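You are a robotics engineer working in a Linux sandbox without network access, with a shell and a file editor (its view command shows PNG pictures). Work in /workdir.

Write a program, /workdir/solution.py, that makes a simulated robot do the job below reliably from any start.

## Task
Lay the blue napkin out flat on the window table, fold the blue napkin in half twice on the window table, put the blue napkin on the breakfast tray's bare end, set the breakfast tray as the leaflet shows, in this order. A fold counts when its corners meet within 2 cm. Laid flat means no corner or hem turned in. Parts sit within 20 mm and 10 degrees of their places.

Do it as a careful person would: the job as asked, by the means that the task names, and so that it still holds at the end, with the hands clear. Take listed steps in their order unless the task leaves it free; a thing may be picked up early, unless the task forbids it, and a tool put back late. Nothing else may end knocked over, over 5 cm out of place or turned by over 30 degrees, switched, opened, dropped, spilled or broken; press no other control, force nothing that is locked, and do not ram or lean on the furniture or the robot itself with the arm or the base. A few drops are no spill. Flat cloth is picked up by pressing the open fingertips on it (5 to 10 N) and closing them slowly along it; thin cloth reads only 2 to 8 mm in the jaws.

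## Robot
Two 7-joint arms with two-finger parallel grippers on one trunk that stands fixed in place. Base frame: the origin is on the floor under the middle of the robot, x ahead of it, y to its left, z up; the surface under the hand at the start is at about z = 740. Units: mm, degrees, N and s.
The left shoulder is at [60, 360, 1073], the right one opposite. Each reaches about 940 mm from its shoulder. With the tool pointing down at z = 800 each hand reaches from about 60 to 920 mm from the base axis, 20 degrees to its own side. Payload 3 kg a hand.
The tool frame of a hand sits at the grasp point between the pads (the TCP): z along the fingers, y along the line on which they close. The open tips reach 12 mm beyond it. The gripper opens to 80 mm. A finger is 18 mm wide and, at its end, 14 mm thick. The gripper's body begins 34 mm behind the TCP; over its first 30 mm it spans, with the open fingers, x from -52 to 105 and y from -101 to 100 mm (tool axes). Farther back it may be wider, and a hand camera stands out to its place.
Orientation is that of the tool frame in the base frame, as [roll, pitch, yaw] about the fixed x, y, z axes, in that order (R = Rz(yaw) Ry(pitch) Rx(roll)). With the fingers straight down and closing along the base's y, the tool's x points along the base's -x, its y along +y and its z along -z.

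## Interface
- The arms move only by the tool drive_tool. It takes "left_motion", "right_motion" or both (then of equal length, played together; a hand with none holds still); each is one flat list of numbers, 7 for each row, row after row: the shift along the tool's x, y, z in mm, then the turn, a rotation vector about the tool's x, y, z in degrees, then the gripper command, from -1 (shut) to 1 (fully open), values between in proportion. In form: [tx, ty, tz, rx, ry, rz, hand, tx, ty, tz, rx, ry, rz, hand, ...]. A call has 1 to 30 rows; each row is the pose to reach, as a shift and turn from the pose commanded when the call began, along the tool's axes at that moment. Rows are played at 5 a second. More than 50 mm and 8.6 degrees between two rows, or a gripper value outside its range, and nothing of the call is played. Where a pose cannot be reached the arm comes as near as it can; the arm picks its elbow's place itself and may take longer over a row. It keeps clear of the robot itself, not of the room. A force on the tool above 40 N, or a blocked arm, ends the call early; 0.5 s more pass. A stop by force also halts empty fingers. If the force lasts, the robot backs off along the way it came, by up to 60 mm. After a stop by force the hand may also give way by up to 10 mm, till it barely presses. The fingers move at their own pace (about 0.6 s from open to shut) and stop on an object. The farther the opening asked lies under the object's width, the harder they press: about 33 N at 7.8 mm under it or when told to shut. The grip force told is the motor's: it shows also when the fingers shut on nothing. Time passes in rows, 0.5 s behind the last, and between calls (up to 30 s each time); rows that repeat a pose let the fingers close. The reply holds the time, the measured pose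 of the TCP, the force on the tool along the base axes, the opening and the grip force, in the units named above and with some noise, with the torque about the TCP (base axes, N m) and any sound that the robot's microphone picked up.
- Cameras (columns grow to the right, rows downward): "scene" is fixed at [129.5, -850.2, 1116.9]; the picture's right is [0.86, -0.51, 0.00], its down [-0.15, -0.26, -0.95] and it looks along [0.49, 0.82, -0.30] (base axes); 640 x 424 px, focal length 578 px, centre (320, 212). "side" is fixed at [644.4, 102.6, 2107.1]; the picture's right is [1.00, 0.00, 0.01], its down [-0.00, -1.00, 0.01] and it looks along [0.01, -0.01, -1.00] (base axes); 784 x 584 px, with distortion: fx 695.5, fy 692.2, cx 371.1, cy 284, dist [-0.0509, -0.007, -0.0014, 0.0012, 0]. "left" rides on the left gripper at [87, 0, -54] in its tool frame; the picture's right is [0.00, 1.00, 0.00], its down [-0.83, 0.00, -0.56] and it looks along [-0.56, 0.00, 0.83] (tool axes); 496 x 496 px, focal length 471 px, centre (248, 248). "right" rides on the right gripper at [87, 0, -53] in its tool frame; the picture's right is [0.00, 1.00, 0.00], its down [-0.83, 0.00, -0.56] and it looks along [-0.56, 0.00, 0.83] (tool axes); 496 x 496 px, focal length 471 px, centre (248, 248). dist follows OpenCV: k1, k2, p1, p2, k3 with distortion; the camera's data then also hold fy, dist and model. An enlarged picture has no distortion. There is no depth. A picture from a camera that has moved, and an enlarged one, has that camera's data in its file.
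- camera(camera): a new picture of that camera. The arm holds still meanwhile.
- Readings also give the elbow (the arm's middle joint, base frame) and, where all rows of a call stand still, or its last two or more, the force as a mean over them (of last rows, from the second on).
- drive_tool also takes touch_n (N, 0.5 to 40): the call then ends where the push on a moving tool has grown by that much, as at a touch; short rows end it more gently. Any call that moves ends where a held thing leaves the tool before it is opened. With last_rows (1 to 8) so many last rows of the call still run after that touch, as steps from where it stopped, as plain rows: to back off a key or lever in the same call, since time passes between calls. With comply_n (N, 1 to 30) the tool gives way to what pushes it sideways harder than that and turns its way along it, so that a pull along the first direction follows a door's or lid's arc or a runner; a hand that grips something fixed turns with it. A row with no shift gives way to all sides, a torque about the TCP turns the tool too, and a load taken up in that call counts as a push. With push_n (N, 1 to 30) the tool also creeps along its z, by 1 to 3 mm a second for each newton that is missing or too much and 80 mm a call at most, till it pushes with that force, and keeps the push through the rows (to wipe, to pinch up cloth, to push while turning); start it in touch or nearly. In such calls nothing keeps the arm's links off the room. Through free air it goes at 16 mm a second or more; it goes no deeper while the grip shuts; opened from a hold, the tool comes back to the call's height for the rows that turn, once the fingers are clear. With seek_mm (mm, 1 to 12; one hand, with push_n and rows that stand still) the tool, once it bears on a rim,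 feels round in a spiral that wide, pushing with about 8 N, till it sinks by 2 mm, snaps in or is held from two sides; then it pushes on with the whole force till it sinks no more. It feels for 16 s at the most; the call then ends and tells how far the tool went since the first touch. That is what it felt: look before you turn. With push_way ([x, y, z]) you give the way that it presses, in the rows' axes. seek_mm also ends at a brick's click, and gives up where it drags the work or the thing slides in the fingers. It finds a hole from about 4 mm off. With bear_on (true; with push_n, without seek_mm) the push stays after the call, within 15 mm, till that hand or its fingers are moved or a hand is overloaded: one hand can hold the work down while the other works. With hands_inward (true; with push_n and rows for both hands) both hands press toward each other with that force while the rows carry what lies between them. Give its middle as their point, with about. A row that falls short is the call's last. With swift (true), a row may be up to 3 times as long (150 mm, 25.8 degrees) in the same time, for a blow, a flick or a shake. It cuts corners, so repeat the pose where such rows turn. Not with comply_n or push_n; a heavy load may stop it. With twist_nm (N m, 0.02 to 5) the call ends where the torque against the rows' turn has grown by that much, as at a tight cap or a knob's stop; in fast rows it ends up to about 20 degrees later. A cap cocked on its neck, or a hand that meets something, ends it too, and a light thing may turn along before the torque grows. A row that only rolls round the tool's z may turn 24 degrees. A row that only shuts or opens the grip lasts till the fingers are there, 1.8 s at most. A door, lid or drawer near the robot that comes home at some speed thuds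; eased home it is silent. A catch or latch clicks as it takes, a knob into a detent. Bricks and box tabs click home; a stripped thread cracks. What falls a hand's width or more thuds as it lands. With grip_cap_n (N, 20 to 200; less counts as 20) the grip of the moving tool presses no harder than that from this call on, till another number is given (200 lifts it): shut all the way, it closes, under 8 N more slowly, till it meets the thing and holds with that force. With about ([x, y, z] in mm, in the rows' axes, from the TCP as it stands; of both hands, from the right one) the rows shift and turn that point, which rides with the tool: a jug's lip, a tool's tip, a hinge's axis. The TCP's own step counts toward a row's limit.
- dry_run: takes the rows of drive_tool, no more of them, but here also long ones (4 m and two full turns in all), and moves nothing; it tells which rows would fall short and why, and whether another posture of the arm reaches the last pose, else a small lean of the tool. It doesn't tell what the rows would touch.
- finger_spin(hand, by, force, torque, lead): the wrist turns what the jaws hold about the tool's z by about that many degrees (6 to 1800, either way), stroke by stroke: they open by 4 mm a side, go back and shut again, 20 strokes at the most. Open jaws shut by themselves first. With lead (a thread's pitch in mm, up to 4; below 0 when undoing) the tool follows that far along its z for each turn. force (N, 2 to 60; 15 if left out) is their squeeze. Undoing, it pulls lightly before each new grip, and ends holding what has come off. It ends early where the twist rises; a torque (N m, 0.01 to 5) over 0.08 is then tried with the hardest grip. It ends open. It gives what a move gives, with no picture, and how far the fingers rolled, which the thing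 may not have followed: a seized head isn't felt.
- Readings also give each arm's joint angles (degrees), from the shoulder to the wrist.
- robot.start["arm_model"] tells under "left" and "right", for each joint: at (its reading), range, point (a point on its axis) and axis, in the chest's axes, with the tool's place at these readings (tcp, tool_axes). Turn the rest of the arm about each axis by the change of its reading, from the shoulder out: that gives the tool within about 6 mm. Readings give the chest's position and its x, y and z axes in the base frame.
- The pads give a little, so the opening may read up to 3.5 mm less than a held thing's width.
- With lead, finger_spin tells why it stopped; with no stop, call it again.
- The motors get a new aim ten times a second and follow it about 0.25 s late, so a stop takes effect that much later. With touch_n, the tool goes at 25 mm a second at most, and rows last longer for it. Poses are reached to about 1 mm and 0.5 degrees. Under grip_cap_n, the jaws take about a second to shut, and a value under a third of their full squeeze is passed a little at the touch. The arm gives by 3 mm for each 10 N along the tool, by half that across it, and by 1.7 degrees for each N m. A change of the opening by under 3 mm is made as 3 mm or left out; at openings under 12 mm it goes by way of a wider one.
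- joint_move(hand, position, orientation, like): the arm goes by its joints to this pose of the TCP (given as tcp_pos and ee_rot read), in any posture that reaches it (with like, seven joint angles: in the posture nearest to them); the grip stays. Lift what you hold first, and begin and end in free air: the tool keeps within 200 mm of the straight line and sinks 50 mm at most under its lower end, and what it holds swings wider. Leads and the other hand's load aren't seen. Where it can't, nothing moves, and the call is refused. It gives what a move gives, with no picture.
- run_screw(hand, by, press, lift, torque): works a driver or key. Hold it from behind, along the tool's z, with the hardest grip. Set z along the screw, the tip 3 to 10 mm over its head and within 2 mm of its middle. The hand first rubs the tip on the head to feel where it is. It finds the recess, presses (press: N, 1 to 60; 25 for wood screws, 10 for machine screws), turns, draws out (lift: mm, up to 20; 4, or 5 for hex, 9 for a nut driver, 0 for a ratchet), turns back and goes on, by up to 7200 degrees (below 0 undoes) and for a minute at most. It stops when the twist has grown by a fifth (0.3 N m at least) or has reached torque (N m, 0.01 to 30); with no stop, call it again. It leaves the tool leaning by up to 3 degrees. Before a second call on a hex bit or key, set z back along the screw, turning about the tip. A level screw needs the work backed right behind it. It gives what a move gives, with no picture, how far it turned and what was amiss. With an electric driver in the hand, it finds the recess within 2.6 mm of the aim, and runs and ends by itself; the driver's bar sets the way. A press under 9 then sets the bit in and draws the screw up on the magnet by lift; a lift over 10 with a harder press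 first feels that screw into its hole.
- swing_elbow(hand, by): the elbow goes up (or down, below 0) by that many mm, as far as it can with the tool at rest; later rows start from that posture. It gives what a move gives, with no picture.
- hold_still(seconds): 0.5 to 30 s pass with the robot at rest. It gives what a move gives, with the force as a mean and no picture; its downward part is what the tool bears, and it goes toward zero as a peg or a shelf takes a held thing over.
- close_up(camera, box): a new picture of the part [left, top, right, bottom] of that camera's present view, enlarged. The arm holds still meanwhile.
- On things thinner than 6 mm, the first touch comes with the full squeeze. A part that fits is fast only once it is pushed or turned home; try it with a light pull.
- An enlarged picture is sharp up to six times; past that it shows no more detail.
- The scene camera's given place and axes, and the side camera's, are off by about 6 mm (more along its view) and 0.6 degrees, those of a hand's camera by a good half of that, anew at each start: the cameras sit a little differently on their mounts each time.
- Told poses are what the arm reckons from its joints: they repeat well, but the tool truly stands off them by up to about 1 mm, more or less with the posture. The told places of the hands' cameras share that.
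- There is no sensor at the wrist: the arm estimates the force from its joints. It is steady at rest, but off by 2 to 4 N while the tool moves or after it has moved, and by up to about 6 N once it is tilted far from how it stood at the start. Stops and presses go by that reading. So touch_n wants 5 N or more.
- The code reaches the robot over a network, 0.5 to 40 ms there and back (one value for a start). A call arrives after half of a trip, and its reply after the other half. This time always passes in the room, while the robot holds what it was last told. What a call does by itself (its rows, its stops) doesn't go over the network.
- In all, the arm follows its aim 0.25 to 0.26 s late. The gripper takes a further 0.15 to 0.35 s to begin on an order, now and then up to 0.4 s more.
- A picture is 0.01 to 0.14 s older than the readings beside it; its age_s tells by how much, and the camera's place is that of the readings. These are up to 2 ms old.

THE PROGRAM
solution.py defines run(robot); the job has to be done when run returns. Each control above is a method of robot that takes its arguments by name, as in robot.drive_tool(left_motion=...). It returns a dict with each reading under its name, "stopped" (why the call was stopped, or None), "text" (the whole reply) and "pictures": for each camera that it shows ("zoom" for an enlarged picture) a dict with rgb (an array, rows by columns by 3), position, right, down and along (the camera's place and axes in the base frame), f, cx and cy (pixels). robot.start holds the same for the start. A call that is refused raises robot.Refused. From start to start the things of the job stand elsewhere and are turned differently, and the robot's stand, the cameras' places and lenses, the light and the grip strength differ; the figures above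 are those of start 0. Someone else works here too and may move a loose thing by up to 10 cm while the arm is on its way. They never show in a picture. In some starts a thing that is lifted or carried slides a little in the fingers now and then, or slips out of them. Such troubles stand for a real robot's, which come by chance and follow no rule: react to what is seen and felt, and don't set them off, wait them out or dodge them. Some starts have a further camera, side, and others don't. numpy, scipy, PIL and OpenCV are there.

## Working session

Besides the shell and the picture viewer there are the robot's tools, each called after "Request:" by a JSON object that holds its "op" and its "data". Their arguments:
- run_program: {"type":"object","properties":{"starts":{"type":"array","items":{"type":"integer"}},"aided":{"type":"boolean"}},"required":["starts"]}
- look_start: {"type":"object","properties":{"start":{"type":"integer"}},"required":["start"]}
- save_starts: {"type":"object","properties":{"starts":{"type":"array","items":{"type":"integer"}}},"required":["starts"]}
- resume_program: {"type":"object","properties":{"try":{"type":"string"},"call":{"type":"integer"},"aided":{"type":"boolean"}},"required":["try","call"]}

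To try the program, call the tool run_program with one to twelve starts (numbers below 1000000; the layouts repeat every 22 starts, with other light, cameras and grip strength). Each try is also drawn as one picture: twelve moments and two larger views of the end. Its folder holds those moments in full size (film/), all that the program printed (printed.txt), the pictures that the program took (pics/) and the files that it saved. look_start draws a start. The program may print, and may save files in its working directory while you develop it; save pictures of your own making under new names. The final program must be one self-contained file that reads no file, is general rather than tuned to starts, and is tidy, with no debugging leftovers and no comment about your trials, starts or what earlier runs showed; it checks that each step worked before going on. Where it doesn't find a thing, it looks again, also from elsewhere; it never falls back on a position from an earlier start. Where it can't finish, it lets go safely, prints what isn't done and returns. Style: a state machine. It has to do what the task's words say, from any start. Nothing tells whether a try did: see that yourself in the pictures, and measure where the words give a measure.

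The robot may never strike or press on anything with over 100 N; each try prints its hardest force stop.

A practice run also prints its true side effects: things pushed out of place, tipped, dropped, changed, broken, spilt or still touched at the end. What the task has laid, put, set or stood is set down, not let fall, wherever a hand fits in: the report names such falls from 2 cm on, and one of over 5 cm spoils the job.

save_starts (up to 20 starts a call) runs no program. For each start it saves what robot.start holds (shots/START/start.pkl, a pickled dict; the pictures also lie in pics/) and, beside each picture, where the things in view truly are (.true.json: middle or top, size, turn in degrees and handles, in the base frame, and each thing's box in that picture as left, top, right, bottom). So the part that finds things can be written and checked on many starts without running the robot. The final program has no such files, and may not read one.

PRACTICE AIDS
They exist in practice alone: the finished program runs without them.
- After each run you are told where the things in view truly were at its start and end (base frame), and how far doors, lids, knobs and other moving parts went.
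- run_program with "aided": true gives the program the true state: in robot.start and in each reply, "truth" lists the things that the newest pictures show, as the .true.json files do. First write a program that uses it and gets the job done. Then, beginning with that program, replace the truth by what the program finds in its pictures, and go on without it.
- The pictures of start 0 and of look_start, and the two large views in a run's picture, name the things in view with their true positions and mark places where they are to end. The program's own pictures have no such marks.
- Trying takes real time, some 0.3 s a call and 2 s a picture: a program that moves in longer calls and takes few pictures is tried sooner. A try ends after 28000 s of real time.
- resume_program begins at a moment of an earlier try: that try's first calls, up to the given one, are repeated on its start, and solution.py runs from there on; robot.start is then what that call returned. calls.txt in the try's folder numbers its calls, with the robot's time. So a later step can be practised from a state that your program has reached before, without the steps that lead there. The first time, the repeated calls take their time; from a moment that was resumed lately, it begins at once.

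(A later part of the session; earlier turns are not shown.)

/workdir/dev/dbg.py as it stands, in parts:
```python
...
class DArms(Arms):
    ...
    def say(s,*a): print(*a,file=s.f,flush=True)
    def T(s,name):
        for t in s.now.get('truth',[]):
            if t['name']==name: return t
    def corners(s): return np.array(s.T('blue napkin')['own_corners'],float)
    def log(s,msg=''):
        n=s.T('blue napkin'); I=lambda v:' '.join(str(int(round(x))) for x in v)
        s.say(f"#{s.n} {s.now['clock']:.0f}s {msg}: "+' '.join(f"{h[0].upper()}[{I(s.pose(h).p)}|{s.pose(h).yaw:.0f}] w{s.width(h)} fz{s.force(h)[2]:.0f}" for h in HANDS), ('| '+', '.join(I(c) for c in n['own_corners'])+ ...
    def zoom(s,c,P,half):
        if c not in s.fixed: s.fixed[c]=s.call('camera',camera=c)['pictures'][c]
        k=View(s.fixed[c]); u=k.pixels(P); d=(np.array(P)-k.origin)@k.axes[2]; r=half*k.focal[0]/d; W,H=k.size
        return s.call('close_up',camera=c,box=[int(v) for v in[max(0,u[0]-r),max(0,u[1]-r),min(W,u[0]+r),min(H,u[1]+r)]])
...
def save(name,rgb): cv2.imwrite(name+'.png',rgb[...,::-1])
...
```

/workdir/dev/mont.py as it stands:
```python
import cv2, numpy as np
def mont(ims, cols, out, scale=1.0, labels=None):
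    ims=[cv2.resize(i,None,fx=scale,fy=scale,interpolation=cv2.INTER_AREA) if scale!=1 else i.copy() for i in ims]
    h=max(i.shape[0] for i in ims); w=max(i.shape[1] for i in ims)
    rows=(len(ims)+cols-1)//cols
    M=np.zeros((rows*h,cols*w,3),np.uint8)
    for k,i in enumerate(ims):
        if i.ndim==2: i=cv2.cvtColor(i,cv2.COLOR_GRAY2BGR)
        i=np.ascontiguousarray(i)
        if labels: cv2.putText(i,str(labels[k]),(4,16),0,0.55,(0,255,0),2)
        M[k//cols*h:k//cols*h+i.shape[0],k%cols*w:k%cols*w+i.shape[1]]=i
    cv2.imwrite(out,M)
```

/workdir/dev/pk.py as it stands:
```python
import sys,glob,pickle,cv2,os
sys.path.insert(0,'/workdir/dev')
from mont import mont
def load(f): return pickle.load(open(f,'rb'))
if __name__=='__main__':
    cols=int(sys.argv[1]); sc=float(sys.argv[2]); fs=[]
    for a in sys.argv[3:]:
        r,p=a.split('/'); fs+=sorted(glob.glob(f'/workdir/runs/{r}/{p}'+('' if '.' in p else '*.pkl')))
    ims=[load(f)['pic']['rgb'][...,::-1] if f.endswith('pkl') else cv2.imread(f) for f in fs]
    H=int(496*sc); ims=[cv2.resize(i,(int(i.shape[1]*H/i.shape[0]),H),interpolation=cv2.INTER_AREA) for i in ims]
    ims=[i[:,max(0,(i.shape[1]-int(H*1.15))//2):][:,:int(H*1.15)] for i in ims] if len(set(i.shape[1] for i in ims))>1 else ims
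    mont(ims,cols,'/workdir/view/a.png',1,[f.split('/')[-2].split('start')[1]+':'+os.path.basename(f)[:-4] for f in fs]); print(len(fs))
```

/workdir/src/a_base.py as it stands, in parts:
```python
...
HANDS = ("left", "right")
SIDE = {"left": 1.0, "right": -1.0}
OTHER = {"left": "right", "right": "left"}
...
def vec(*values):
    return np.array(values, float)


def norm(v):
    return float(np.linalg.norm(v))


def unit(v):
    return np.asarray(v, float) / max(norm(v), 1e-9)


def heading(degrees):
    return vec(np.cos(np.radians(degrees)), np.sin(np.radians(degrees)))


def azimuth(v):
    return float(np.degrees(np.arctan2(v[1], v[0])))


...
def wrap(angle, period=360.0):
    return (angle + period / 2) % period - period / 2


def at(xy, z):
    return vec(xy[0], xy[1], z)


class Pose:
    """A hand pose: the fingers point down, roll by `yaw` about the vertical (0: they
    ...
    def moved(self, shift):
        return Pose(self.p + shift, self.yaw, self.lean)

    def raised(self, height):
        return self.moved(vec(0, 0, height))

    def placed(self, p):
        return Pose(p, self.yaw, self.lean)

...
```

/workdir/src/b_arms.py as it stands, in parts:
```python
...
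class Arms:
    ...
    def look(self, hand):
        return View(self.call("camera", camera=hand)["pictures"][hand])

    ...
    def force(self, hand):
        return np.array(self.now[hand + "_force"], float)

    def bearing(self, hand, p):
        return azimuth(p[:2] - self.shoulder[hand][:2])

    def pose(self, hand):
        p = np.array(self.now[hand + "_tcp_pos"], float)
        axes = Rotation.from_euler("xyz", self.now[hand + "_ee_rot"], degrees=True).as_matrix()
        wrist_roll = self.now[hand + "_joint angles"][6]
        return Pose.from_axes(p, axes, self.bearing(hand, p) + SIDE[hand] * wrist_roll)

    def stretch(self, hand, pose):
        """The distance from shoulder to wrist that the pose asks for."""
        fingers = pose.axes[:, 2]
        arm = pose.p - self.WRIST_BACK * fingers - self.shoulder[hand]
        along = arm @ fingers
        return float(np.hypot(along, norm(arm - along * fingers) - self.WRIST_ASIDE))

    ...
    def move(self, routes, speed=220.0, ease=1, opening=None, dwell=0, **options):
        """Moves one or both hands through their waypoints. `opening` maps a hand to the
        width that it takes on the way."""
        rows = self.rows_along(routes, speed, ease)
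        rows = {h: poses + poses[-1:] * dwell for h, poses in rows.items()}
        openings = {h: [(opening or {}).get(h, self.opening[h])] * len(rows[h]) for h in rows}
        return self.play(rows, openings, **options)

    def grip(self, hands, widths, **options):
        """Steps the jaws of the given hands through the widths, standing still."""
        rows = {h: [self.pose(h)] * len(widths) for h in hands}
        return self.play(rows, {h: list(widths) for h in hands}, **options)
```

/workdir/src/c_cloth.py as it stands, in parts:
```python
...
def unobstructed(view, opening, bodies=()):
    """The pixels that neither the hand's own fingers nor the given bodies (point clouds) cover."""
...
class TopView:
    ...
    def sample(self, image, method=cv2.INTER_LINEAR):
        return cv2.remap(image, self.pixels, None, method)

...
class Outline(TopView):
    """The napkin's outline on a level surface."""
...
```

View /workdir/view/a.png

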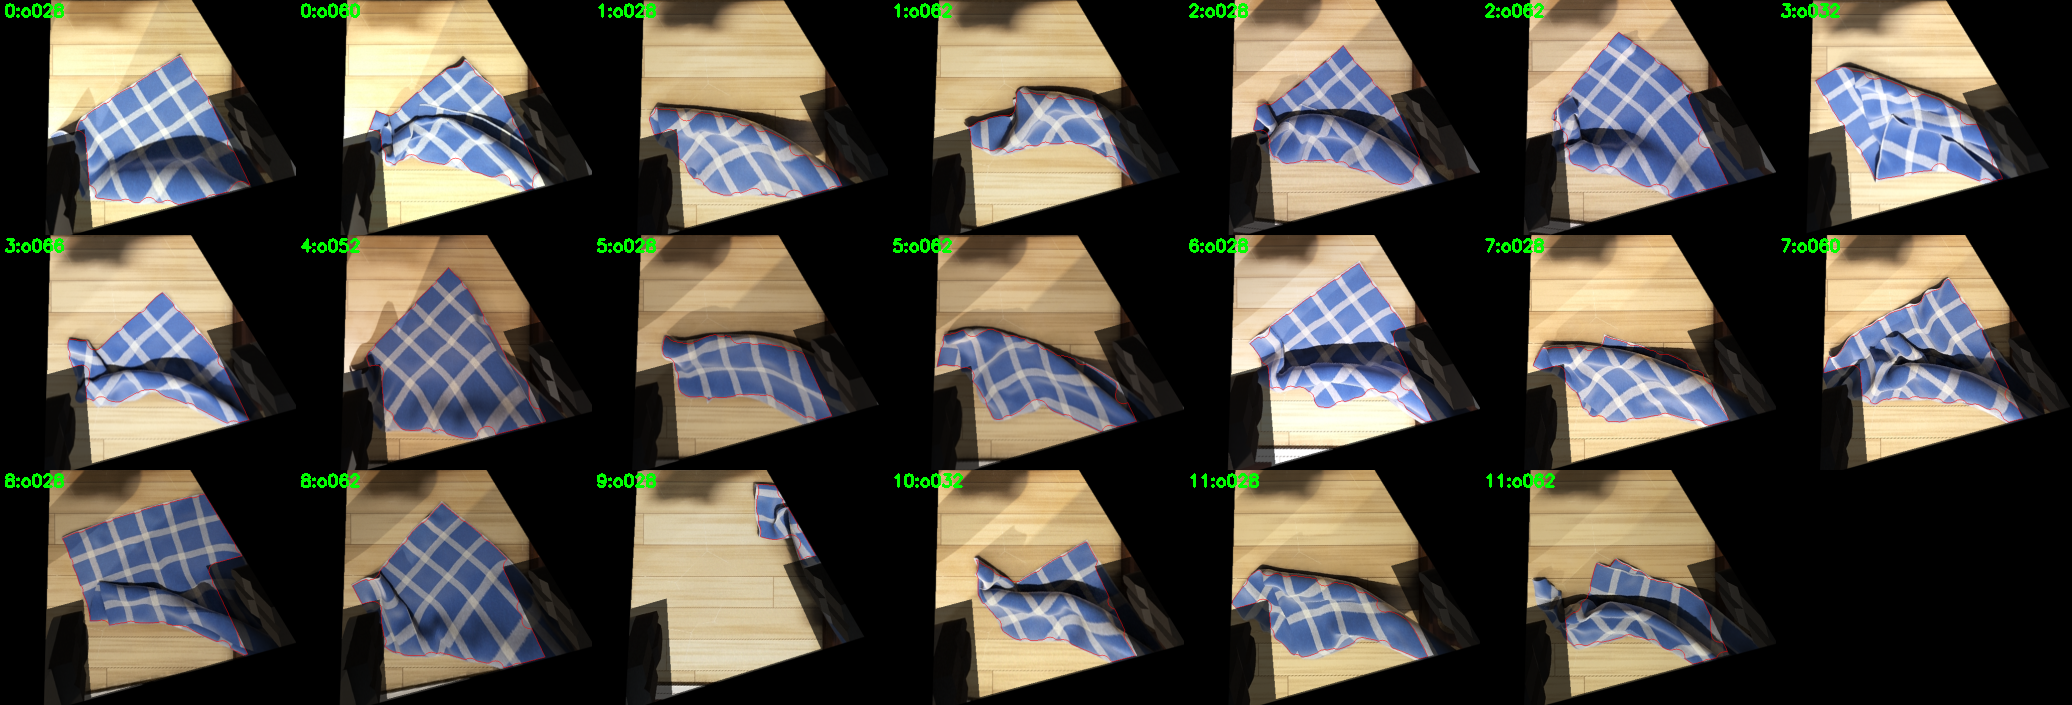

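```bash
cd /workdir && cp solution.py dev/exp009.py && cat > solution.py <<'EOF'
import time
def run(robot):
    t=time.time(); robot.hold_still(seconds=5); print('wall',round(t%10000),round(time.time()%10000))
EOF
```

```text
(no output)
```

Request:
{"op": "resume_program", "data": {"try": "009_start11", "call": 1}}

```text
start 11: the program ran to its end; ended at 7 s after 1 calls; force stops 0; side effects: none; picture: runs/010_start11/film.png
truly, at the start (base frame, mm): blue napkin middle [676.0, 100.0, 760.0], its own corners [[670.0, 132.0, 741.0], [707.0, 206.0, 748.0], [666.0, 22.0, 741.0], [593.0, 22.0, 743.0]], 21% lying open; window table top [925.0, 100.0, 740.0], turned -90.0 degrees; breakfast tray's bare end top [673.0, 425.0, 747.0], turned -90.0 degrees; coffee bowl middle [765.0, -175.0, 782.0], turned -90.0 degrees; egg cup middle [685.0, -358.0, 761.0], turned -110.0 degrees; butter pot middle [545.0, -193.0, 760.0], turned -151.0 degrees; boiled egg middle [715.0, -270.0, 780.0], turned -90.0 degrees; butter pot lid middle [642.0, -263.0, 767.0], turned -139.0 degrees; crockery board middle [710.0, -210.0, 751.0], turned -90.0 degrees
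truly, at the end (base frame, mm): blue napkin middle [676.0, 100.0, 760.0], its own corners [[670.0, 132.0, 741.0], [707.0, 206.0, 748.0], [666.0, 22.0, 741.0], [593.0, 22.0, 743.0]], 21% lying open; window table top [925.0, 100.0, 740.0], turned -90.0 degrees; breakfast tray's bare end top [673.0, 425.0, 747.0], turned -90.0 degrees; coffee bowl middle [765.0, -175.0, 782.0], turned -90.0 degrees; egg cup middle [685.0, -358.0, 761.0], turned -110.0 degrees; butter pot middle [545.0, -193.0, 760.0], turned -151.0 degrees; boiled egg middle [715.0, -270.0, 780.0], turned -90.0 degrees; butter pot lid middle [642.0, -263.0, 767.0], turned -139.0 degrees
wall 6843 6850
```

Request:
{"op": "resume_program", "data": {"try": "009_start2", "call": 1}}

```text
start 2: the program ran to its end; ended at 8 s after 1 calls; force stops 0; side effects: none; picture: runs/011_start2/film.png
truly, at the start (base frame, mm): blue napkin middle [734.0, -50.0, 761.0], its own corners [[727.0, -28.0, 741.0], [821.0, 9.0, 746.0], [679.0, -101.0, 744.0], [627.0, -83.0, 742.0]], 20% lying open; window table top [925.0, -50.0, 740.0], turned -90.0 degrees; breakfast tray's bare end top [673.0, 275.0, 747.0], turned -90.0 degrees; coffee bowl middle [765.0, -325.0, 782.0], turned -90.0 degrees; egg cup middle [823.0, -480.0, 767.0], turned -172.0 degrees; butter pot middle [653.0, -498.0, 760.0], turned 151.0 degrees; boiled egg middle [715.0, -420.0, 780.0], turned -90.0 degrees; butter pot lid middle [632.0, -405.0, 767.0], turned -90.0 degrees; breakfast tray middle [745.0, 275.0, 750.0], turned -90.0 degrees; crockery board middle [710.0, -360.0, 751.0], turned -90.0 degrees
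truly, at the end (base frame, mm): blue napkin middle [734.0, -50.0, 761.0], its own corners [[727.0, -28.0, 741.0], [821.0, 9.0, 746.0], [679.0, -101.0, 744.0], [627.0, -83.0, 742.0]], 20% lying open; window table top [925.0, -50.0, 740.0], turned -90.0 degrees; breakfast tray's bare end top [673.0, 275.0, 747.0], turned -90.0 degrees; coffee bowl middle [765.0, -325.0, 782.0], turned -90.0 degrees; egg cup middle [823.0, -480.0, 767.0], turned -172.0 degrees; butter pot middle [653.0, -498.0, 760.0], turned 151.0 degrees; boiled egg middle [715.0, -420.0, 780.0], turned -90.0 degrees; butter pot lid middle [632.0, -405.0, 767.0], turned -90.0 degrees
wall 6921 6926
```

```bash
cd /workdir && for s in 0 11 3; do echo "== $s"; grep -h -B2 "FAILED" runs/009_start$s/log.txt | cut -c1-170; done; grep -h -B1 "TEST" runs/009_start8/log.txt | grep -v "^--" | cut -c1-150 | head -8; sed -n 29,42p runs/009_start0/calls.txt
```

```text
== 0
X 634 197 104 off 6
#31 66s pinched: L[780 308 856|-170] w3.2 fz-1 R[664 192 756|80] w0.0 fz7 | 650 196 740, 798 -69 742, 706 115 741, 777 302 835 open 0.45
PINCH FAILED 44
#35 72s pinched: L[780 308 856|-170] w3.2 fz-2 R[675 191 756|81] w0.0 fz7 | 662 194 740, 799 -69 742, 707 116 741, 777 302 835 open 0.44
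PINCH FAILED 60
== 11
X 700 109 111 off 4
#65 149s pinched: L[780 307 856|-170] w2.2 fz1 R[730 115 756|98] w0.0 fz8 | 777 294 825, 719 113 740, 737 -53 744, 719 80 741 open 0.28
PINCH FAILED 44
== 3
tip 615 19 angle 110 span 347 anchor off 28 tip off 7
#21 33s pinched: L[649 330 891|0] w1.8 fz1 R[667 87 755|40] w0.0 fz8 | 606 77 759, 635 343 870, 636 125 744, 626 -3 743 open 0.32
PINCH FAILED 44
#80 172s pinched: L[565 188 754|50] w2.7 fz7 R[450 -330 1051|55] w79.9 fz-1 | 520 -84 741, 545 204 741, 822 249 741, 846 -69 741 open 0.91
TEST left d 60 20 4 w 2.4 corner rel -5 -17 -32 moved 1 6
#87 189s pinched: L[541 190 754|-2] w4.4 fz7 R[450 -330 1051|55] w79.9 fz-1 | 512 -55 716, 524 191 742, 821 249 741, 824 -73 741 open 0.89
TEST left y 60 -5 4 w 3.1 corner rel -17 1 -11 moved -9 -2
#94 199s pinched: L[533 202 754|47] w4.1 fz7 R[450 -330 1051|55] w79.9 fz0 | 515 -47 708, 526 211 740, 819 249 741, 815 -69 741 open 0.86
TEST left d 32 2 3 w 3.1 corner rel -3 -5 -21 moved -8 -2
#101 216s pinched: L[528 204 754|-84] w1.7 fz7 R[450 -330 1051|55] w79.9 fz0 | 517 -48 706, 505 210 728, 815 249 741, 814 -69 741 open 0.87
TEST left x 24 5 2 w 0.0 corner rel -21 -5 -60 moved -5 8
29 57.1 s drive_tool
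30 58.6 s drive_tool
31 65.5 s drive_tool
32 66.6 s drive_tool
33 67.7 s drive_tool
34 69.2 s drive_tool
35 71.7 s drive_tool
36 72.8 s drive_tool
37 76.5 s drive_tool
38 83.0 s drive_tool
39 84.3 s drive_tool
40 87.2 s drive_tool
41 89.8 s drive_tool
42 89.8 s camera
```

```bash
cd /workdir && python3 - <<'EOF'
import pickle,cv2,glob,numpy as np
ims=[]
for f,box in (('runs/009_start8/p076_left.pkl',None),('runs/009_start4/p066_left.pkl',None),('runs/009_start11/p080_left.pkl',None),('runs/009_start2/p076_left.pkl',None)):
    d=pickle.load(open(f,'rb')); im=d['pic']['rgb'][...,::-1]; ims.append(cv2.resize(im[130:,40:470],None,fx=1.6,fy=1.6,interpolation=cv2.INTER_CUBIC))
cv2.imwrite('view/a.png',np.vstack([np.hstack(ims[:2]),np.hstack(ims[2:])]))
EOF
```

```text
(no output)
```

View /workdir/view/a.png

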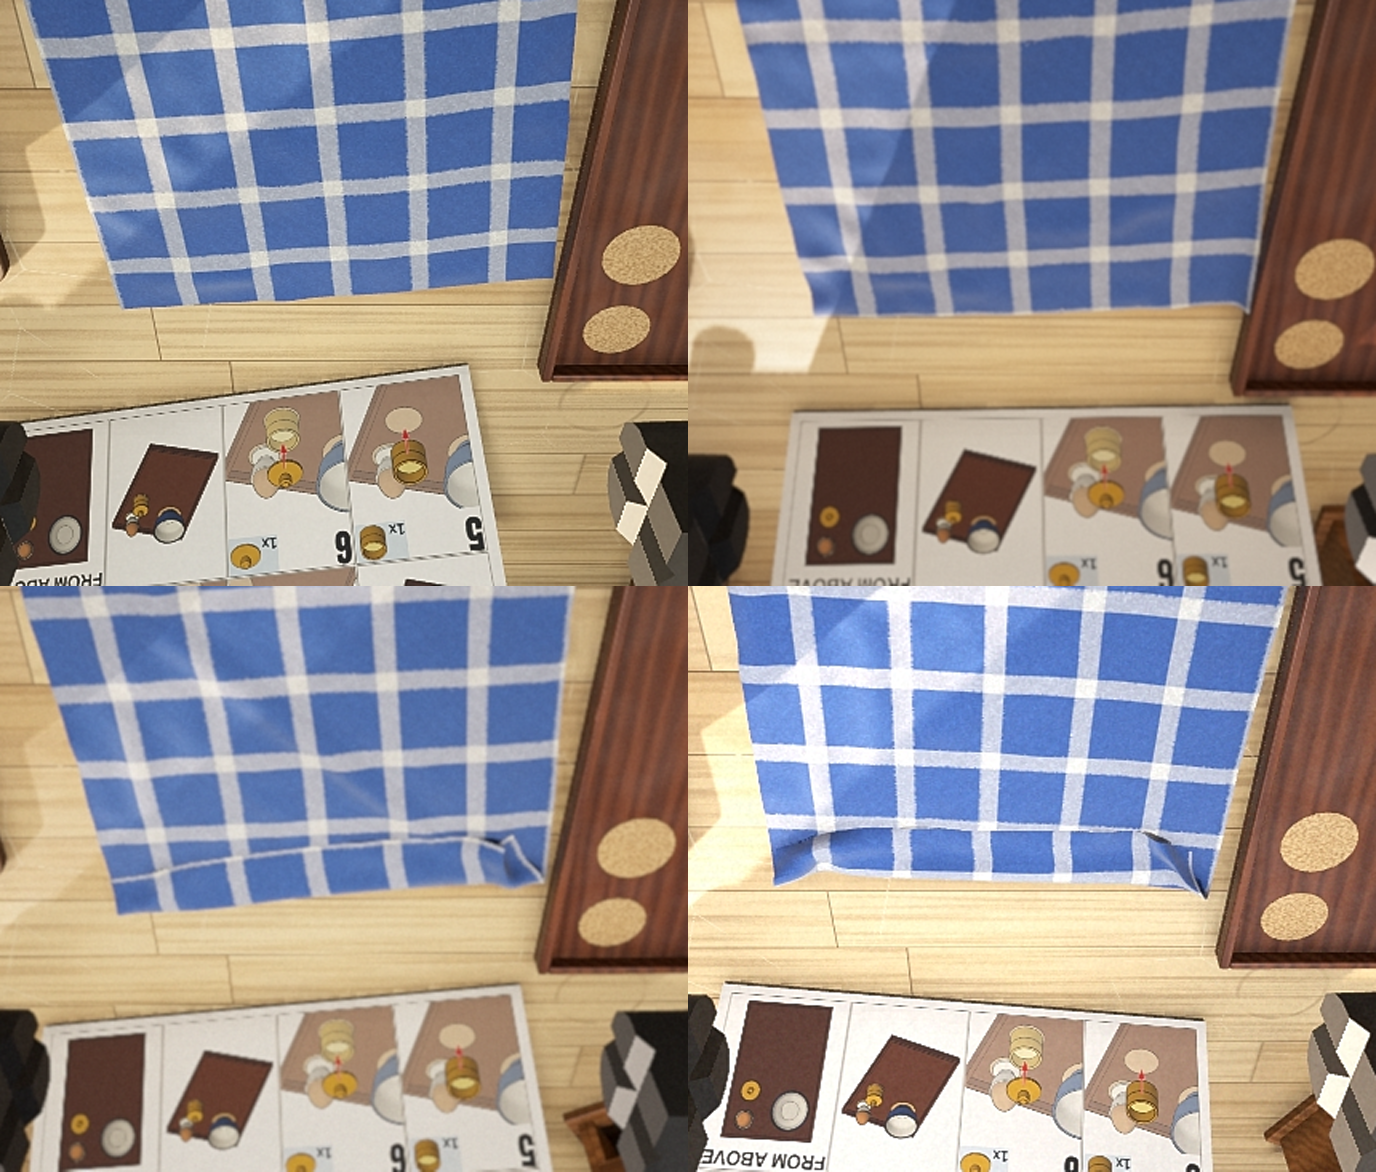

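```bash
cd /workdir && cat > dev/fx.py <<'EOF'
import os
exec(open('/workdir/dev/dbg.py').read()); exec(open('/workdir/src/c_cloth.py').read())
I=lambda v:' '.join(str(int(round(x))) for x in np.ravel(v))
class F:
    def __init__(s,robot,y0):
        s.a=DArms(robot); s.y0=y0; s.z=740.
    def level(s,h,xy,yaw,z=755,lean=0):
        b=s.a; d=heading(yaw); d=d*np.sign(d@heading(b.bearing(h,vec(*xy))))
        for l in range(0,36):
            P=Pose(at(xy,z),yaw,d*l+lean)
            if b.stretch(h,P)<=b.STRETCH: break
        return P
    def pinch(s,T,w=44,z0=800,steps=3,force=7,z=755):
        b=s.a; hs=list(T)
        b.move({h:[p.placed(at(p.p,z0)),p.placed(at(p.p,z))] for h,p in T.items()},opening={h:w for h in hs})
        b.grip(hs,[w]*4,push_n=force)
        if min(b.force(h)[2] for h in hs)<force-2: b.grip(hs,[w]*3,push_n=force)
        b.grip(hs,list(np.linspace(w,0,steps+1)[1:]),push_n=force); b.log('pinched')
    def park(s,h): return Pose([450,s.y0+SIDE[h]*380,1050],-SIDE[h]*55)
    def top(s,msg,x=560,y=None,z=1060):
        b=s.a; y=s.y0+20 if y is None else y
        b.move({'left':[Pose([x,y,z],0)],'right':[s.park('right')]},opening={'left':80,'right':80}); b.log(msg); v=b.look('left')
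        o=Outline(v,(500,y-260),(990,y+260),742,unobstructed(v,80)); im=o.sample(v.rgb); im[~o.seen]//=3; save(f'o{b.n:03d}',im); return o
    def rect(s,o):
        box=cv2.boxPoints(cv2.minAreaRect(o.points.astype(np.float32))).astype(float); return s.sort(box)
    def sort(s,c):
        o=np.argsort(c[:,0]); n=o[:2][np.argsort(-c[o[:2],1])]; f=o[2:][np.argsort(-c[o[2:],1])]
        return dict(left=c[n[0]],right=c[n[1]]),dict(left=c[f[0]],right=c[f[1]])
    def release(s,hs,w=30,up=50):
        b=s.a; b.grip(hs,[w]); b.move({k:[b.pose(k).raised(up)] for k in hs})
EOF
cat > solution.py <<'EOF'
exec(open('/workdir/dev/fx.py').read())
def run(robot):
    s=F(robot,50); b=s.a; y0=s.y0; b.log('start')
    near,far=s.sort(b.corners()[:,:2]); M={h:(near[h]+far[h])/2 for h in HANDS}; T={}
    for h in HANDS:
        ex=unit(far[h]-near[h]); yaw=-SIDE[h]*90; yaw+=wrap(azimuth(ex)-90-yaw,180)
        T[h]=s.level(h,M[h]+unit(M[OTHER[h]]-M[h])*11,yaw)
    b.move({h:[T[h].raised(120)] for h in HANDS}); s.pinch(T,w=56)
    C=(T['left'].p+T['right'].p)[:2]/2; D=norm(T['left'].p-T['right'].p)-4; a0=azimuth(T['left'].p-T['right'].p)
    def pair(C,a,z,D): return {h:Pose(at(vec(*C)+heading(a)*SIDE[h]*D/2,z),a-90-SIDE[h]*90) for h in HANDS}
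    def go(L,**k): b.move({h:[p[h] for p in L] for h in HANDS},**k)
    go([pair(C,a0,930,D)],speed=150); b.log('up'); b.zoom('scene',at(C,830),220)
    go([pair(C+(vec(700,y0-80)-C)*u,a0*(1-u),930,D) for u in np.linspace(0,1,7)[1:]]); b.log('turned')
    go([pair((700,y0-50),0,895,D),pair((700,y0+80),0,775,D),pair((700,y0+115),0,760,D)],speed=120); b.log('laid')
    s.release(HANDS); o=s.top('FOLD1')
    near,far=s.rect(o); b.say(near,far); M={h:(near[h]+far[h])/2 for h in HANDS}; T={}
    for h in HANDS:
        ex=unit(far[h]-near[h]); yaw=-SIDE[h]*90; yaw+=wrap(azimuth(ex)-90-yaw,180)
        T[h]=s.level(h,M[h]+unit(M[OTHER[h]]-M[h])*12,yaw,lean=vec(0,-SIDE[h]*13))
    b.move({h:[T[h].moved(vec(0,SIDE[h]*40,120))] for h in HANDS}); s.pinch(T,w=60,z=758)
    b.move({h:[T[h].raised(60)] for h in HANDS},speed=120); b.log('lift'); b.zoom('scene',at(T['left'].p,800),200)
    b.move({h:[T[h].raised(175)] for h in HANDS},speed=120); b.log('up'); b.zoom('scene',at(T['left'].p,830),200)
    b.move({h:[T[h].moved(vec(-120,0,175)),T[h].moved(vec(-90,0,140)),T[h].moved(vec(30,0,25)),T[h].moved(vec(60,0,9))] for h in HANDS},speed=120); b.log('laid')
    s.release(HANDS); o=s.top('FOLD2',z=980)
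EOF
```

```text
(no output)
```

Request:
{"op": "resume_program", "data": {"try": "009_start8", "call": 76, "aided": true}}

```text
start 8: the program ran to its end; ended at 219 s after 26 calls; force stops 0; side effects: none; picture: runs/012_start8/film.png
truly, at the start (base frame, mm): blue napkin middle [716.0, 63.0, 760.0], its own corners [[721.0, 94.0, 741.0], [766.0, 163.0, 752.0], [681.0, -27.0, 741.0], [641.0, -21.0, 741.0]], 20% lying open; window table top [925.0, 50.0, 740.0], turned -90.0 degrees; breakfast tray's bare end top [673.0, 375.0, 747.0], turned -90.0 degrees; coffee bowl middle [765.0, -225.0, 782.0], turned -90.0 degrees; egg cup middle [844.0, -319.0, 768.0], turned -14.0 degrees; butter pot middle [609.0, -215.0, 772.0], turned 31.0 degrees; boiled egg middle [715.0, -320.0, 780.0], turned -90.0 degrees; butter pot lid middle [632.0, -305.0, 767.0], turned -90.0 degrees; crockery board middle [710.0, -260.0, 751.0], turned -90.0 degrees; breakfast tray middle [745.0, 375.0, 750.0], turned -90.0 degrees
truly, at the end (base frame, mm): blue napkin middle [685.0, 120.0, 750.0], its own corners [[613.0, 135.0, 741.0], [648.0, 154.0, 746.0], [625.0, 23.0, 743.0], [596.0, 55.0, 741.0]], 27% lying open; window table top [925.0, 50.0, 740.0], turned -90.0 degrees; breakfast tray's bare end top [673.0, 375.0, 747.0], turned -90.0 degrees; coffee bowl middle [765.0, -225.0, 782.0], turned -90.0 degrees; egg cup middle [844.0, -319.0, 768.0], turned -14.0 degrees; butter pot middle [609.0, -215.0, 772.0], turned 31.0 degrees; boiled egg middle [715.0, -320.0, 780.0], turned -90.0 degrees; butter pot lid middle [632.0, -305.0, 767.0], turned -90.0 degrees; crockery board middle [710.0, -260.0, 751.0], turned -90.0 degrees; breakfast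 tray middle [745.0, 375.0, 750.0], turned -90.0 degrees
```

```bash
cd /workdir; cut -c1-200 runs/012_start8/log.txt; python3 dev/pk.py 3 1 '012_start8/p*zoom' '012_start8/o*.png'
```

```text
#0 158s start: L[539 81 1121|-0] w79.6 fz1 R[450 -329 1050|55] w79.9 fz-1 | 547 -96 741, 525 219 741, 834 249 741, 865 -85 741 open 0.95
#4 172s pinched: L[680 222 754|-84] w2.7 fz7 R[706 -78 754|92] w2.7 fz7 | 568 -109 745, 532 216 741, 812 249 741, 843 -88 741 open 0.85
#5 174s up: L[680 222 927|-85] w2.4 fz-1 R[705 -78 926|95] w2.4 fz-0 | 701 -97 780, 672 225 763, 673 226 762, 709 -107 774 open 0.1
#8 178s turned: L[849 -29 929|-180] w2.4 fz0 R[550 -30 930|0] w2.4 fz-2 | 535 -36 781, 860 -31 769, 857 -30 766, 522 -41 779 open 0.1
#9 181s laid: L[851 164 759|-180] w2.4 fz1 R[550 165 760|0] w2.4 fz2 | 527 32 741, 858 14 744, 854 11 744, 518 33 742 open 0.47
#12 190s FOLD1: L[560 73 1060|-0] w79.6 fz1 R[450 -329 1049|55] w79.9 fz-1 | 528 31 741, 858 14 744, 854 11 744, 519 32 742 open 0.5
{'left': array([526.43243408, 176.39401245]), 'right': array([521.42523193,  16.66381073])} {'left': array([865.13092041, 165.77645874]), 'right': array([860.12371826,   6.04625702])}
#17 206s pinched: L[696 158 755|-92] w3.1 fz8 R[693 26 756|88] w10.5 fz8 | 550 34 741, 839 20 747, 830 14 744, 546 32 742 open 0.42
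#18 207s lift: L[695 159 812|-92] w2.7 fz-1 R[691 23 811|88] w10.5 fz-1 | 565 46 741, 819 25 747, 810 18 742, 560 45 742 open 0.37
#20 209s up: L[695 160 930|-92] w2.7 fz-0 R[691 23 931|88] w10.5 fz-1 | 688 100 741, 736 114 741, 685 35 776, 675 43 766 open 0.1
#22 213s laid: L[755 159 765|-92] w3.1 fz1 R[752 24 763|88] w10.5 fz-0 | 613 135 741, 648 154 746, 625 23 743, 598 56 741 open 0.25
#25 219s FOLD2: L[560 70 979|-0] w79.9 fz-1 R[449 -330 1050|55] w79.9 fz0 | 613 135 741, 648 154 746, 625 23 743, 596 55 741 open 0.27
5
```

View /workdir/view/a.png

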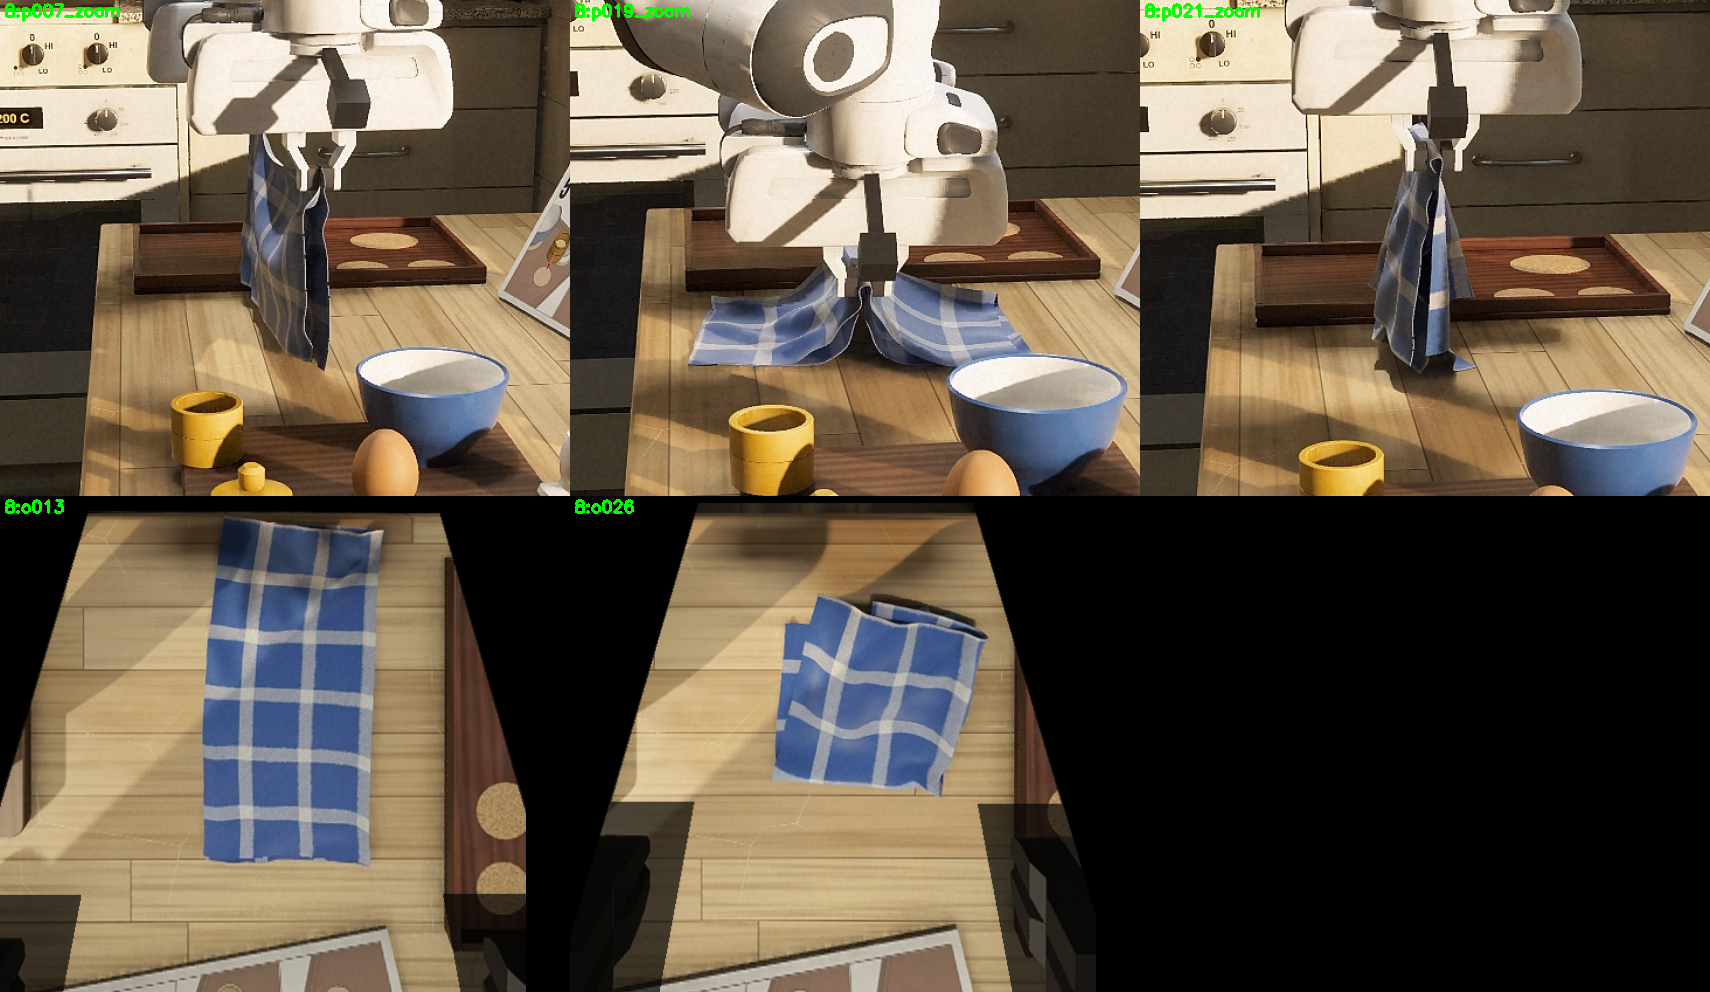

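```bash
cd /workdir && python3 - <<'EOF'
import pickle,cv2,numpy as np
ims=[]
for f,(cx,cy) in (('p007',(.56,.45)),('p019',(.52,.62)),('p021',(.52,.5))):
    im=pickle.load(open(f'runs/012_start8/{f}_zoom.pkl','rb'))['pic']['rgb'][...,::-1]; H,W=im.shape[:2]; print(H,W); r=int(H*.25)
    c=im[int(cy*H)-r:int(cy*H)+r,int(cx*W)-r:int(cx*W)+r]; c=(255*(c/255.)**0.7).astype(np.uint8); ims.append(cv2.resize(c,(640,640),interpolation=cv2.INTER_CUBIC))
cv2.imwrite('view/a.png',np.hstack(ims))
EOF
```

```text
424 640
424 640
424 640
```

View /workdir/view/a.png

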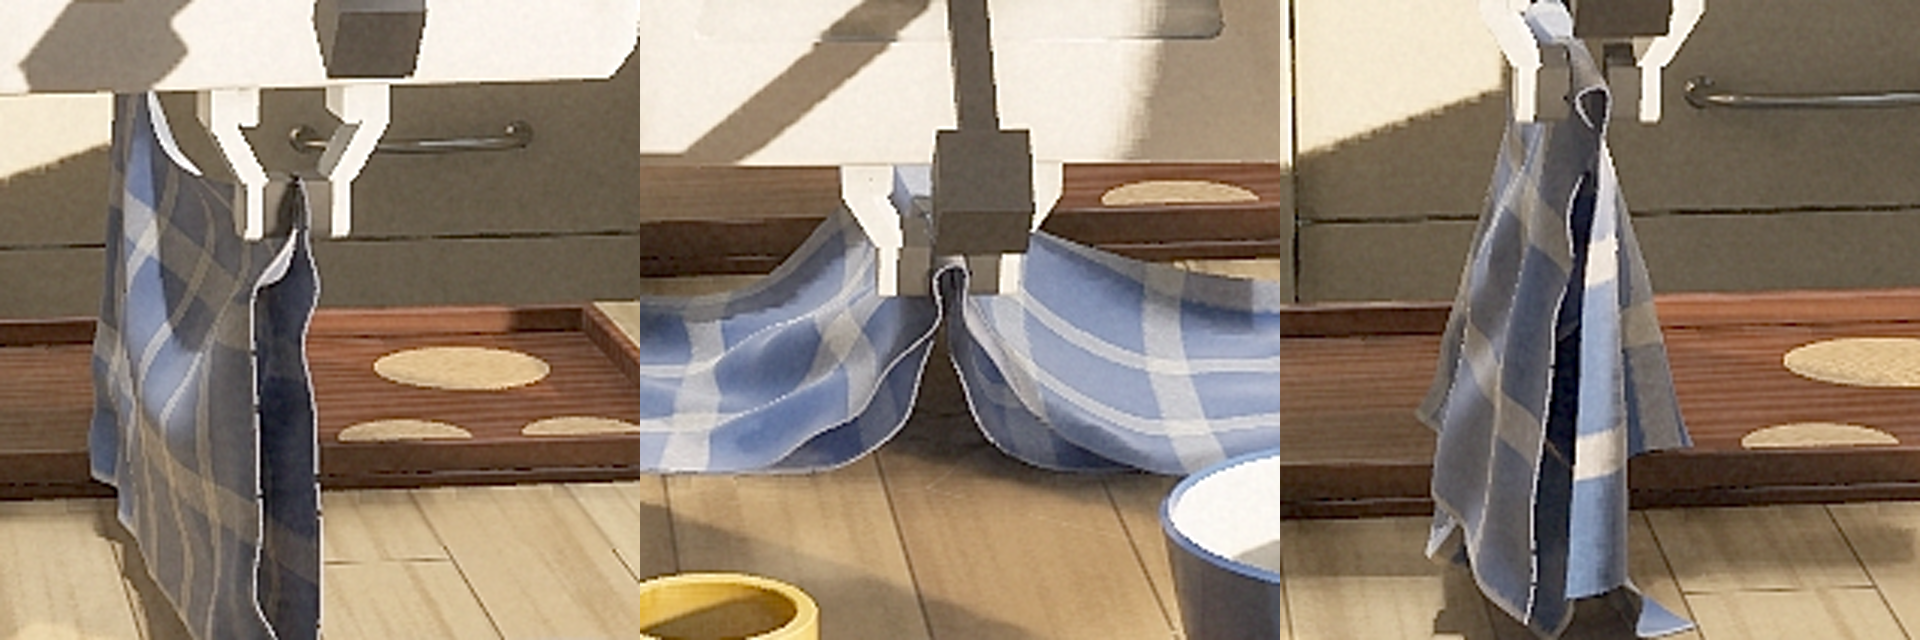

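```bash
cd /workdir && cat >> dev/fx.py <<'EOF'
    def go(s,L,**k): s.a.move({h:[p[h] for p in L] for h in HANDS},**k)
    def mids(s,near,far,inset,lean=0):
        M={h:(near[h]+far[h])/2 for h in HANDS}; T={}
        for h in HANDS:
            ex=unit(far[h]-near[h]); yaw=-SIDE[h]*90; yaw+=wrap(azimuth(ex)-90-yaw,180)
            T[h]=s.level(h,M[h]+unit(M[OTHER[h]]-M[h])*inset[h],yaw,lean=heading(yaw)*lean)
        return T
    def fold1(s):
        b=s.a; y0=s.y0; near,far=s.sort(b.corners()[:,:2]); T=s.mids(near,far,dict(left=11,right=11))
        b.move({h:[T[h].raised(120)] for h in HANDS}); s.pinch(T,w=56)
        C=(T['left'].p+T['right'].p)[:2]/2; D=norm(T['left'].p-T['right'].p)-4; a0=azimuth(T['left'].p-T['right'].p)
        def pair(C,a,z,D): return {h:Pose(at(vec(*C)+heading(a)*SIDE[h]*D/2,z),a-90-SIDE[h]*90) for h in HANDS}
        s.go([pair(C,a0,930,D)]+[pair(C+(vec(705,y0-100)-C)*u,a0*(1-u),930,D) for u in np.linspace(0,1,7)[1:]]); b.log('turned')
        s.go([pair((705,y0-70),0,895,D),pair((705,y0+60),0,775,D),pair((705,y0+95),0,760,D)],speed=150); b.log('laid')
        s.release(HANDS); return s.top('FOLD1')
EOF
cat > solution.py <<'EOF'
exec(open('/workdir/dev/fx.py').read())
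def run(robot):
    s=F(robot,50); b=s.a; y0=s.y0
    o=s.fold1()
    near,far=s.rect(o); T=s.mids(near,far,dict(left=13,right=15),13)
    b.move({h:[T[h].moved(vec(0,SIDE[h]*40,120))] for h in HANDS}); s.pinch(T,w=79,z=758,force=9)
    b.move({h:[T[h].raised(180)] for h in HANDS},speed=120); b.log('up'); b.zoom('scene',at(T['left'].p,850),150)
    b.move({h:[T[h].moved(vec(-130,0,180)),T[h].moved(vec(-100,0,140)),T[h].moved(vec(20,0,28)),T[h].moved(vec(50,0,12))] for h in HANDS},speed=120); b.log('laid')
    s.release(HANDS,40); o=s.top('FOLD2',z=980)
    near,far=s.rect(o); M=(far['left']+far['right'])/2; d=unit((near['left']+near['right'])/2-M); b.say(I([near['left'],near['right'],far['left'],far['right']]))
    P=s.level('left',M+d*24,azimuth(d)%360-270); s.pinch({'left':P},w=64,z=760,force=9,z0=820)
    b.move({'left':[P.raised(180)]},speed=120); b.log('up'); b.zoom('scene',at(P.p,850),150)
    Q=lambda x,z: Pose([x,y0+325,z],-90)
    b.move({'left':[Q(580,940)]},speed=150); b.log('over'); b.look('right')
    b.move({'left':[Q(595,900),Q(700,795),Q(732,772)]},speed=120); b.log('laid')
    s.release(['left'],50); s.top('TRAY',y=y0+325,x=540,z=1000)
EOF
```

```text
(no output)
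```

Request:
{"op": "resume_program", "data": {"try": "009_start8", "call": 76, "aided": true}}

```text
start 8: the program ran to its end; ended at 239 s after 34 calls; force stops 0; side effects: none; picture: runs/013_start8/film.png
truly, at the start (base frame, mm): blue napkin middle [716.0, 63.0, 760.0], its own corners [[721.0, 94.0, 741.0], [766.0, 163.0, 752.0], [681.0, -27.0, 741.0], [641.0, -21.0, 741.0]], 20% lying open; window table top [925.0, 50.0, 740.0], turned -90.0 degrees; breakfast tray's bare end top [673.0, 375.0, 747.0], turned -90.0 degrees; coffee bowl middle [765.0, -225.0, 782.0], turned -90.0 degrees; egg cup middle [844.0, -319.0, 768.0], turned -14.0 degrees; butter pot middle [609.0, -215.0, 772.0], turned 31.0 degrees; boiled egg middle [715.0, -320.0, 780.0], turned -90.0 degrees; butter pot lid middle [632.0, -305.0, 767.0], turned -90.0 degrees; crockery board middle [710.0, -260.0, 751.0], turned -90.0 degrees; breakfast tray middle [745.0, 375.0, 750.0], turned -90.0 degrees
truly, at the end (base frame, mm): blue napkin middle [690.0, 382.0, 753.0], its own corners [[615.0, 303.0, 748.0], [619.0, 307.0, 748.0], [628.0, 298.0, 748.0], [607.0, 302.0, 748.0]], 25% lying open; window table top [925.0, 50.0, 740.0], turned -90.0 degrees; breakfast tray's bare end top [673.0, 375.0, 747.0], turned -90.0 degrees; coffee bowl middle [765.0, -225.0, 782.0], turned -90.0 degrees; egg cup middle [844.0, -319.0, 768.0], turned -14.0 degrees; butter pot middle [609.0, -215.0, 772.0], turned 31.0 degrees; boiled egg middle [715.0, -320.0, 780.0], turned -90.0 degrees; butter pot lid middle [632.0, -305.0, 767.0], turned -90.0 degrees; breakfast tray middle [745.0, 375.0, 750.0], turned -90.0 degrees; crockery board middle [710.0, -260.0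, 751.0], turned -90.0 degrees
```

```bash
cd /workdir; cut -c1-200 runs/013_start8/log.txt; python3 dev/pk.py 3 1 '013_start8/p*zoom' '013_start8/o*.png'
```

```text
#4 172s pinched: L[681 223 753|-84] w2.0 fz7 R[706 -79 754|92] w2.4 fz7 | 564 -103 743, 533 222 741, 810 250 741, 851 -81 741 open 0.86
#5 177s turned: L[854 -51 924|-180] w2.0 fz1 R[556 -50 925|0] w2.4 fz-1 | 550 -54 763, 875 -45 769, 876 -45 767, 541 -56 757 open 0.08
#6 179s laid: L[855 146 760|-180] w2.0 fz-0 R[555 144 760|-0] w2.4 fz-1 | 545 -2 741, 875 -2 742, 874 -3 742, 537 -10 741 open 0.48
#9 188s FOLD1: L[560 70 1059|0] w79.6 fz0 R[450 -329 1050|55] w79.6 fz-1 | 545 -2 741, 875 -2 742, 874 -3 742, 537 -10 741 open 0.51
#14 203s pinched: L[706 132 755|-89] w6.5 fz9 R[710 7 757|91] w5.4 fz9 | 579 -4 741, 846 -3 745, 839 -7 743, 574 -12 741 open 0.41
#15 205s up: L[705 134 930|-89] w2.7 fz-1 R[706 4 929|91] w4.4 fz0 | 693 5 777, 709 1 773, 711 -2 779, 693 -3 774 open 0.06
#18 209s laid: L[756 134 767|-89] w2.7 fz0 R[758 4 767|91] w4.4 fz0 | 621 8 741, 632 1 741, 639 -7 741, 617 1 743 open 0.21
#21 215s FOLD2: L[560 71 980|0] w79.6 fz0 R[450 -330 1049|55] w79.6 fz-1 | 622 8 741, 631 2 741, 639 -6 741, 618 1 743 open 0.25
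634 161 620 -3 810 147 797 -18
#25 223s pinched: L[778 64 754|-95] w4.1 fz8 R[450 -329 1050|55] w79.6 fz-0 | 652 4 741, 656 -2 741, 665 -10 741, 649 -2 744 open 0.22
#26 226s up: L[780 67 930|-95] w3.7 fz2 R[450 -329 1050|55] w79.6 fz-1 | 758 -1 799, 772 -2 794, 769 -5 797, 756 -9 796 open 0.08
#28 229s over: L[580 374 941|-90] w3.7 fz-0 R[451 -329 1050|55] w79.6 fz-1 | 562 306 809, 576 305 804, 573 303 808, 561 297 807 open 0.08
#30 233s laid: L[732 377 773|-90] w3.7 fz0 R[450 -329 1050|55] w79.6 fz-1 | 614 303 748, 619 307 748, 628 298 748, 607 303 748 open 0.21
#33 239s TRAY: L[540 375 999|0] w79.9 fz-0 R[450 -330 1050|55] w79.6 fz0 | 615 303 748, 619 307 748, 628 298 748, 607 302 748 open 0.25
5
```

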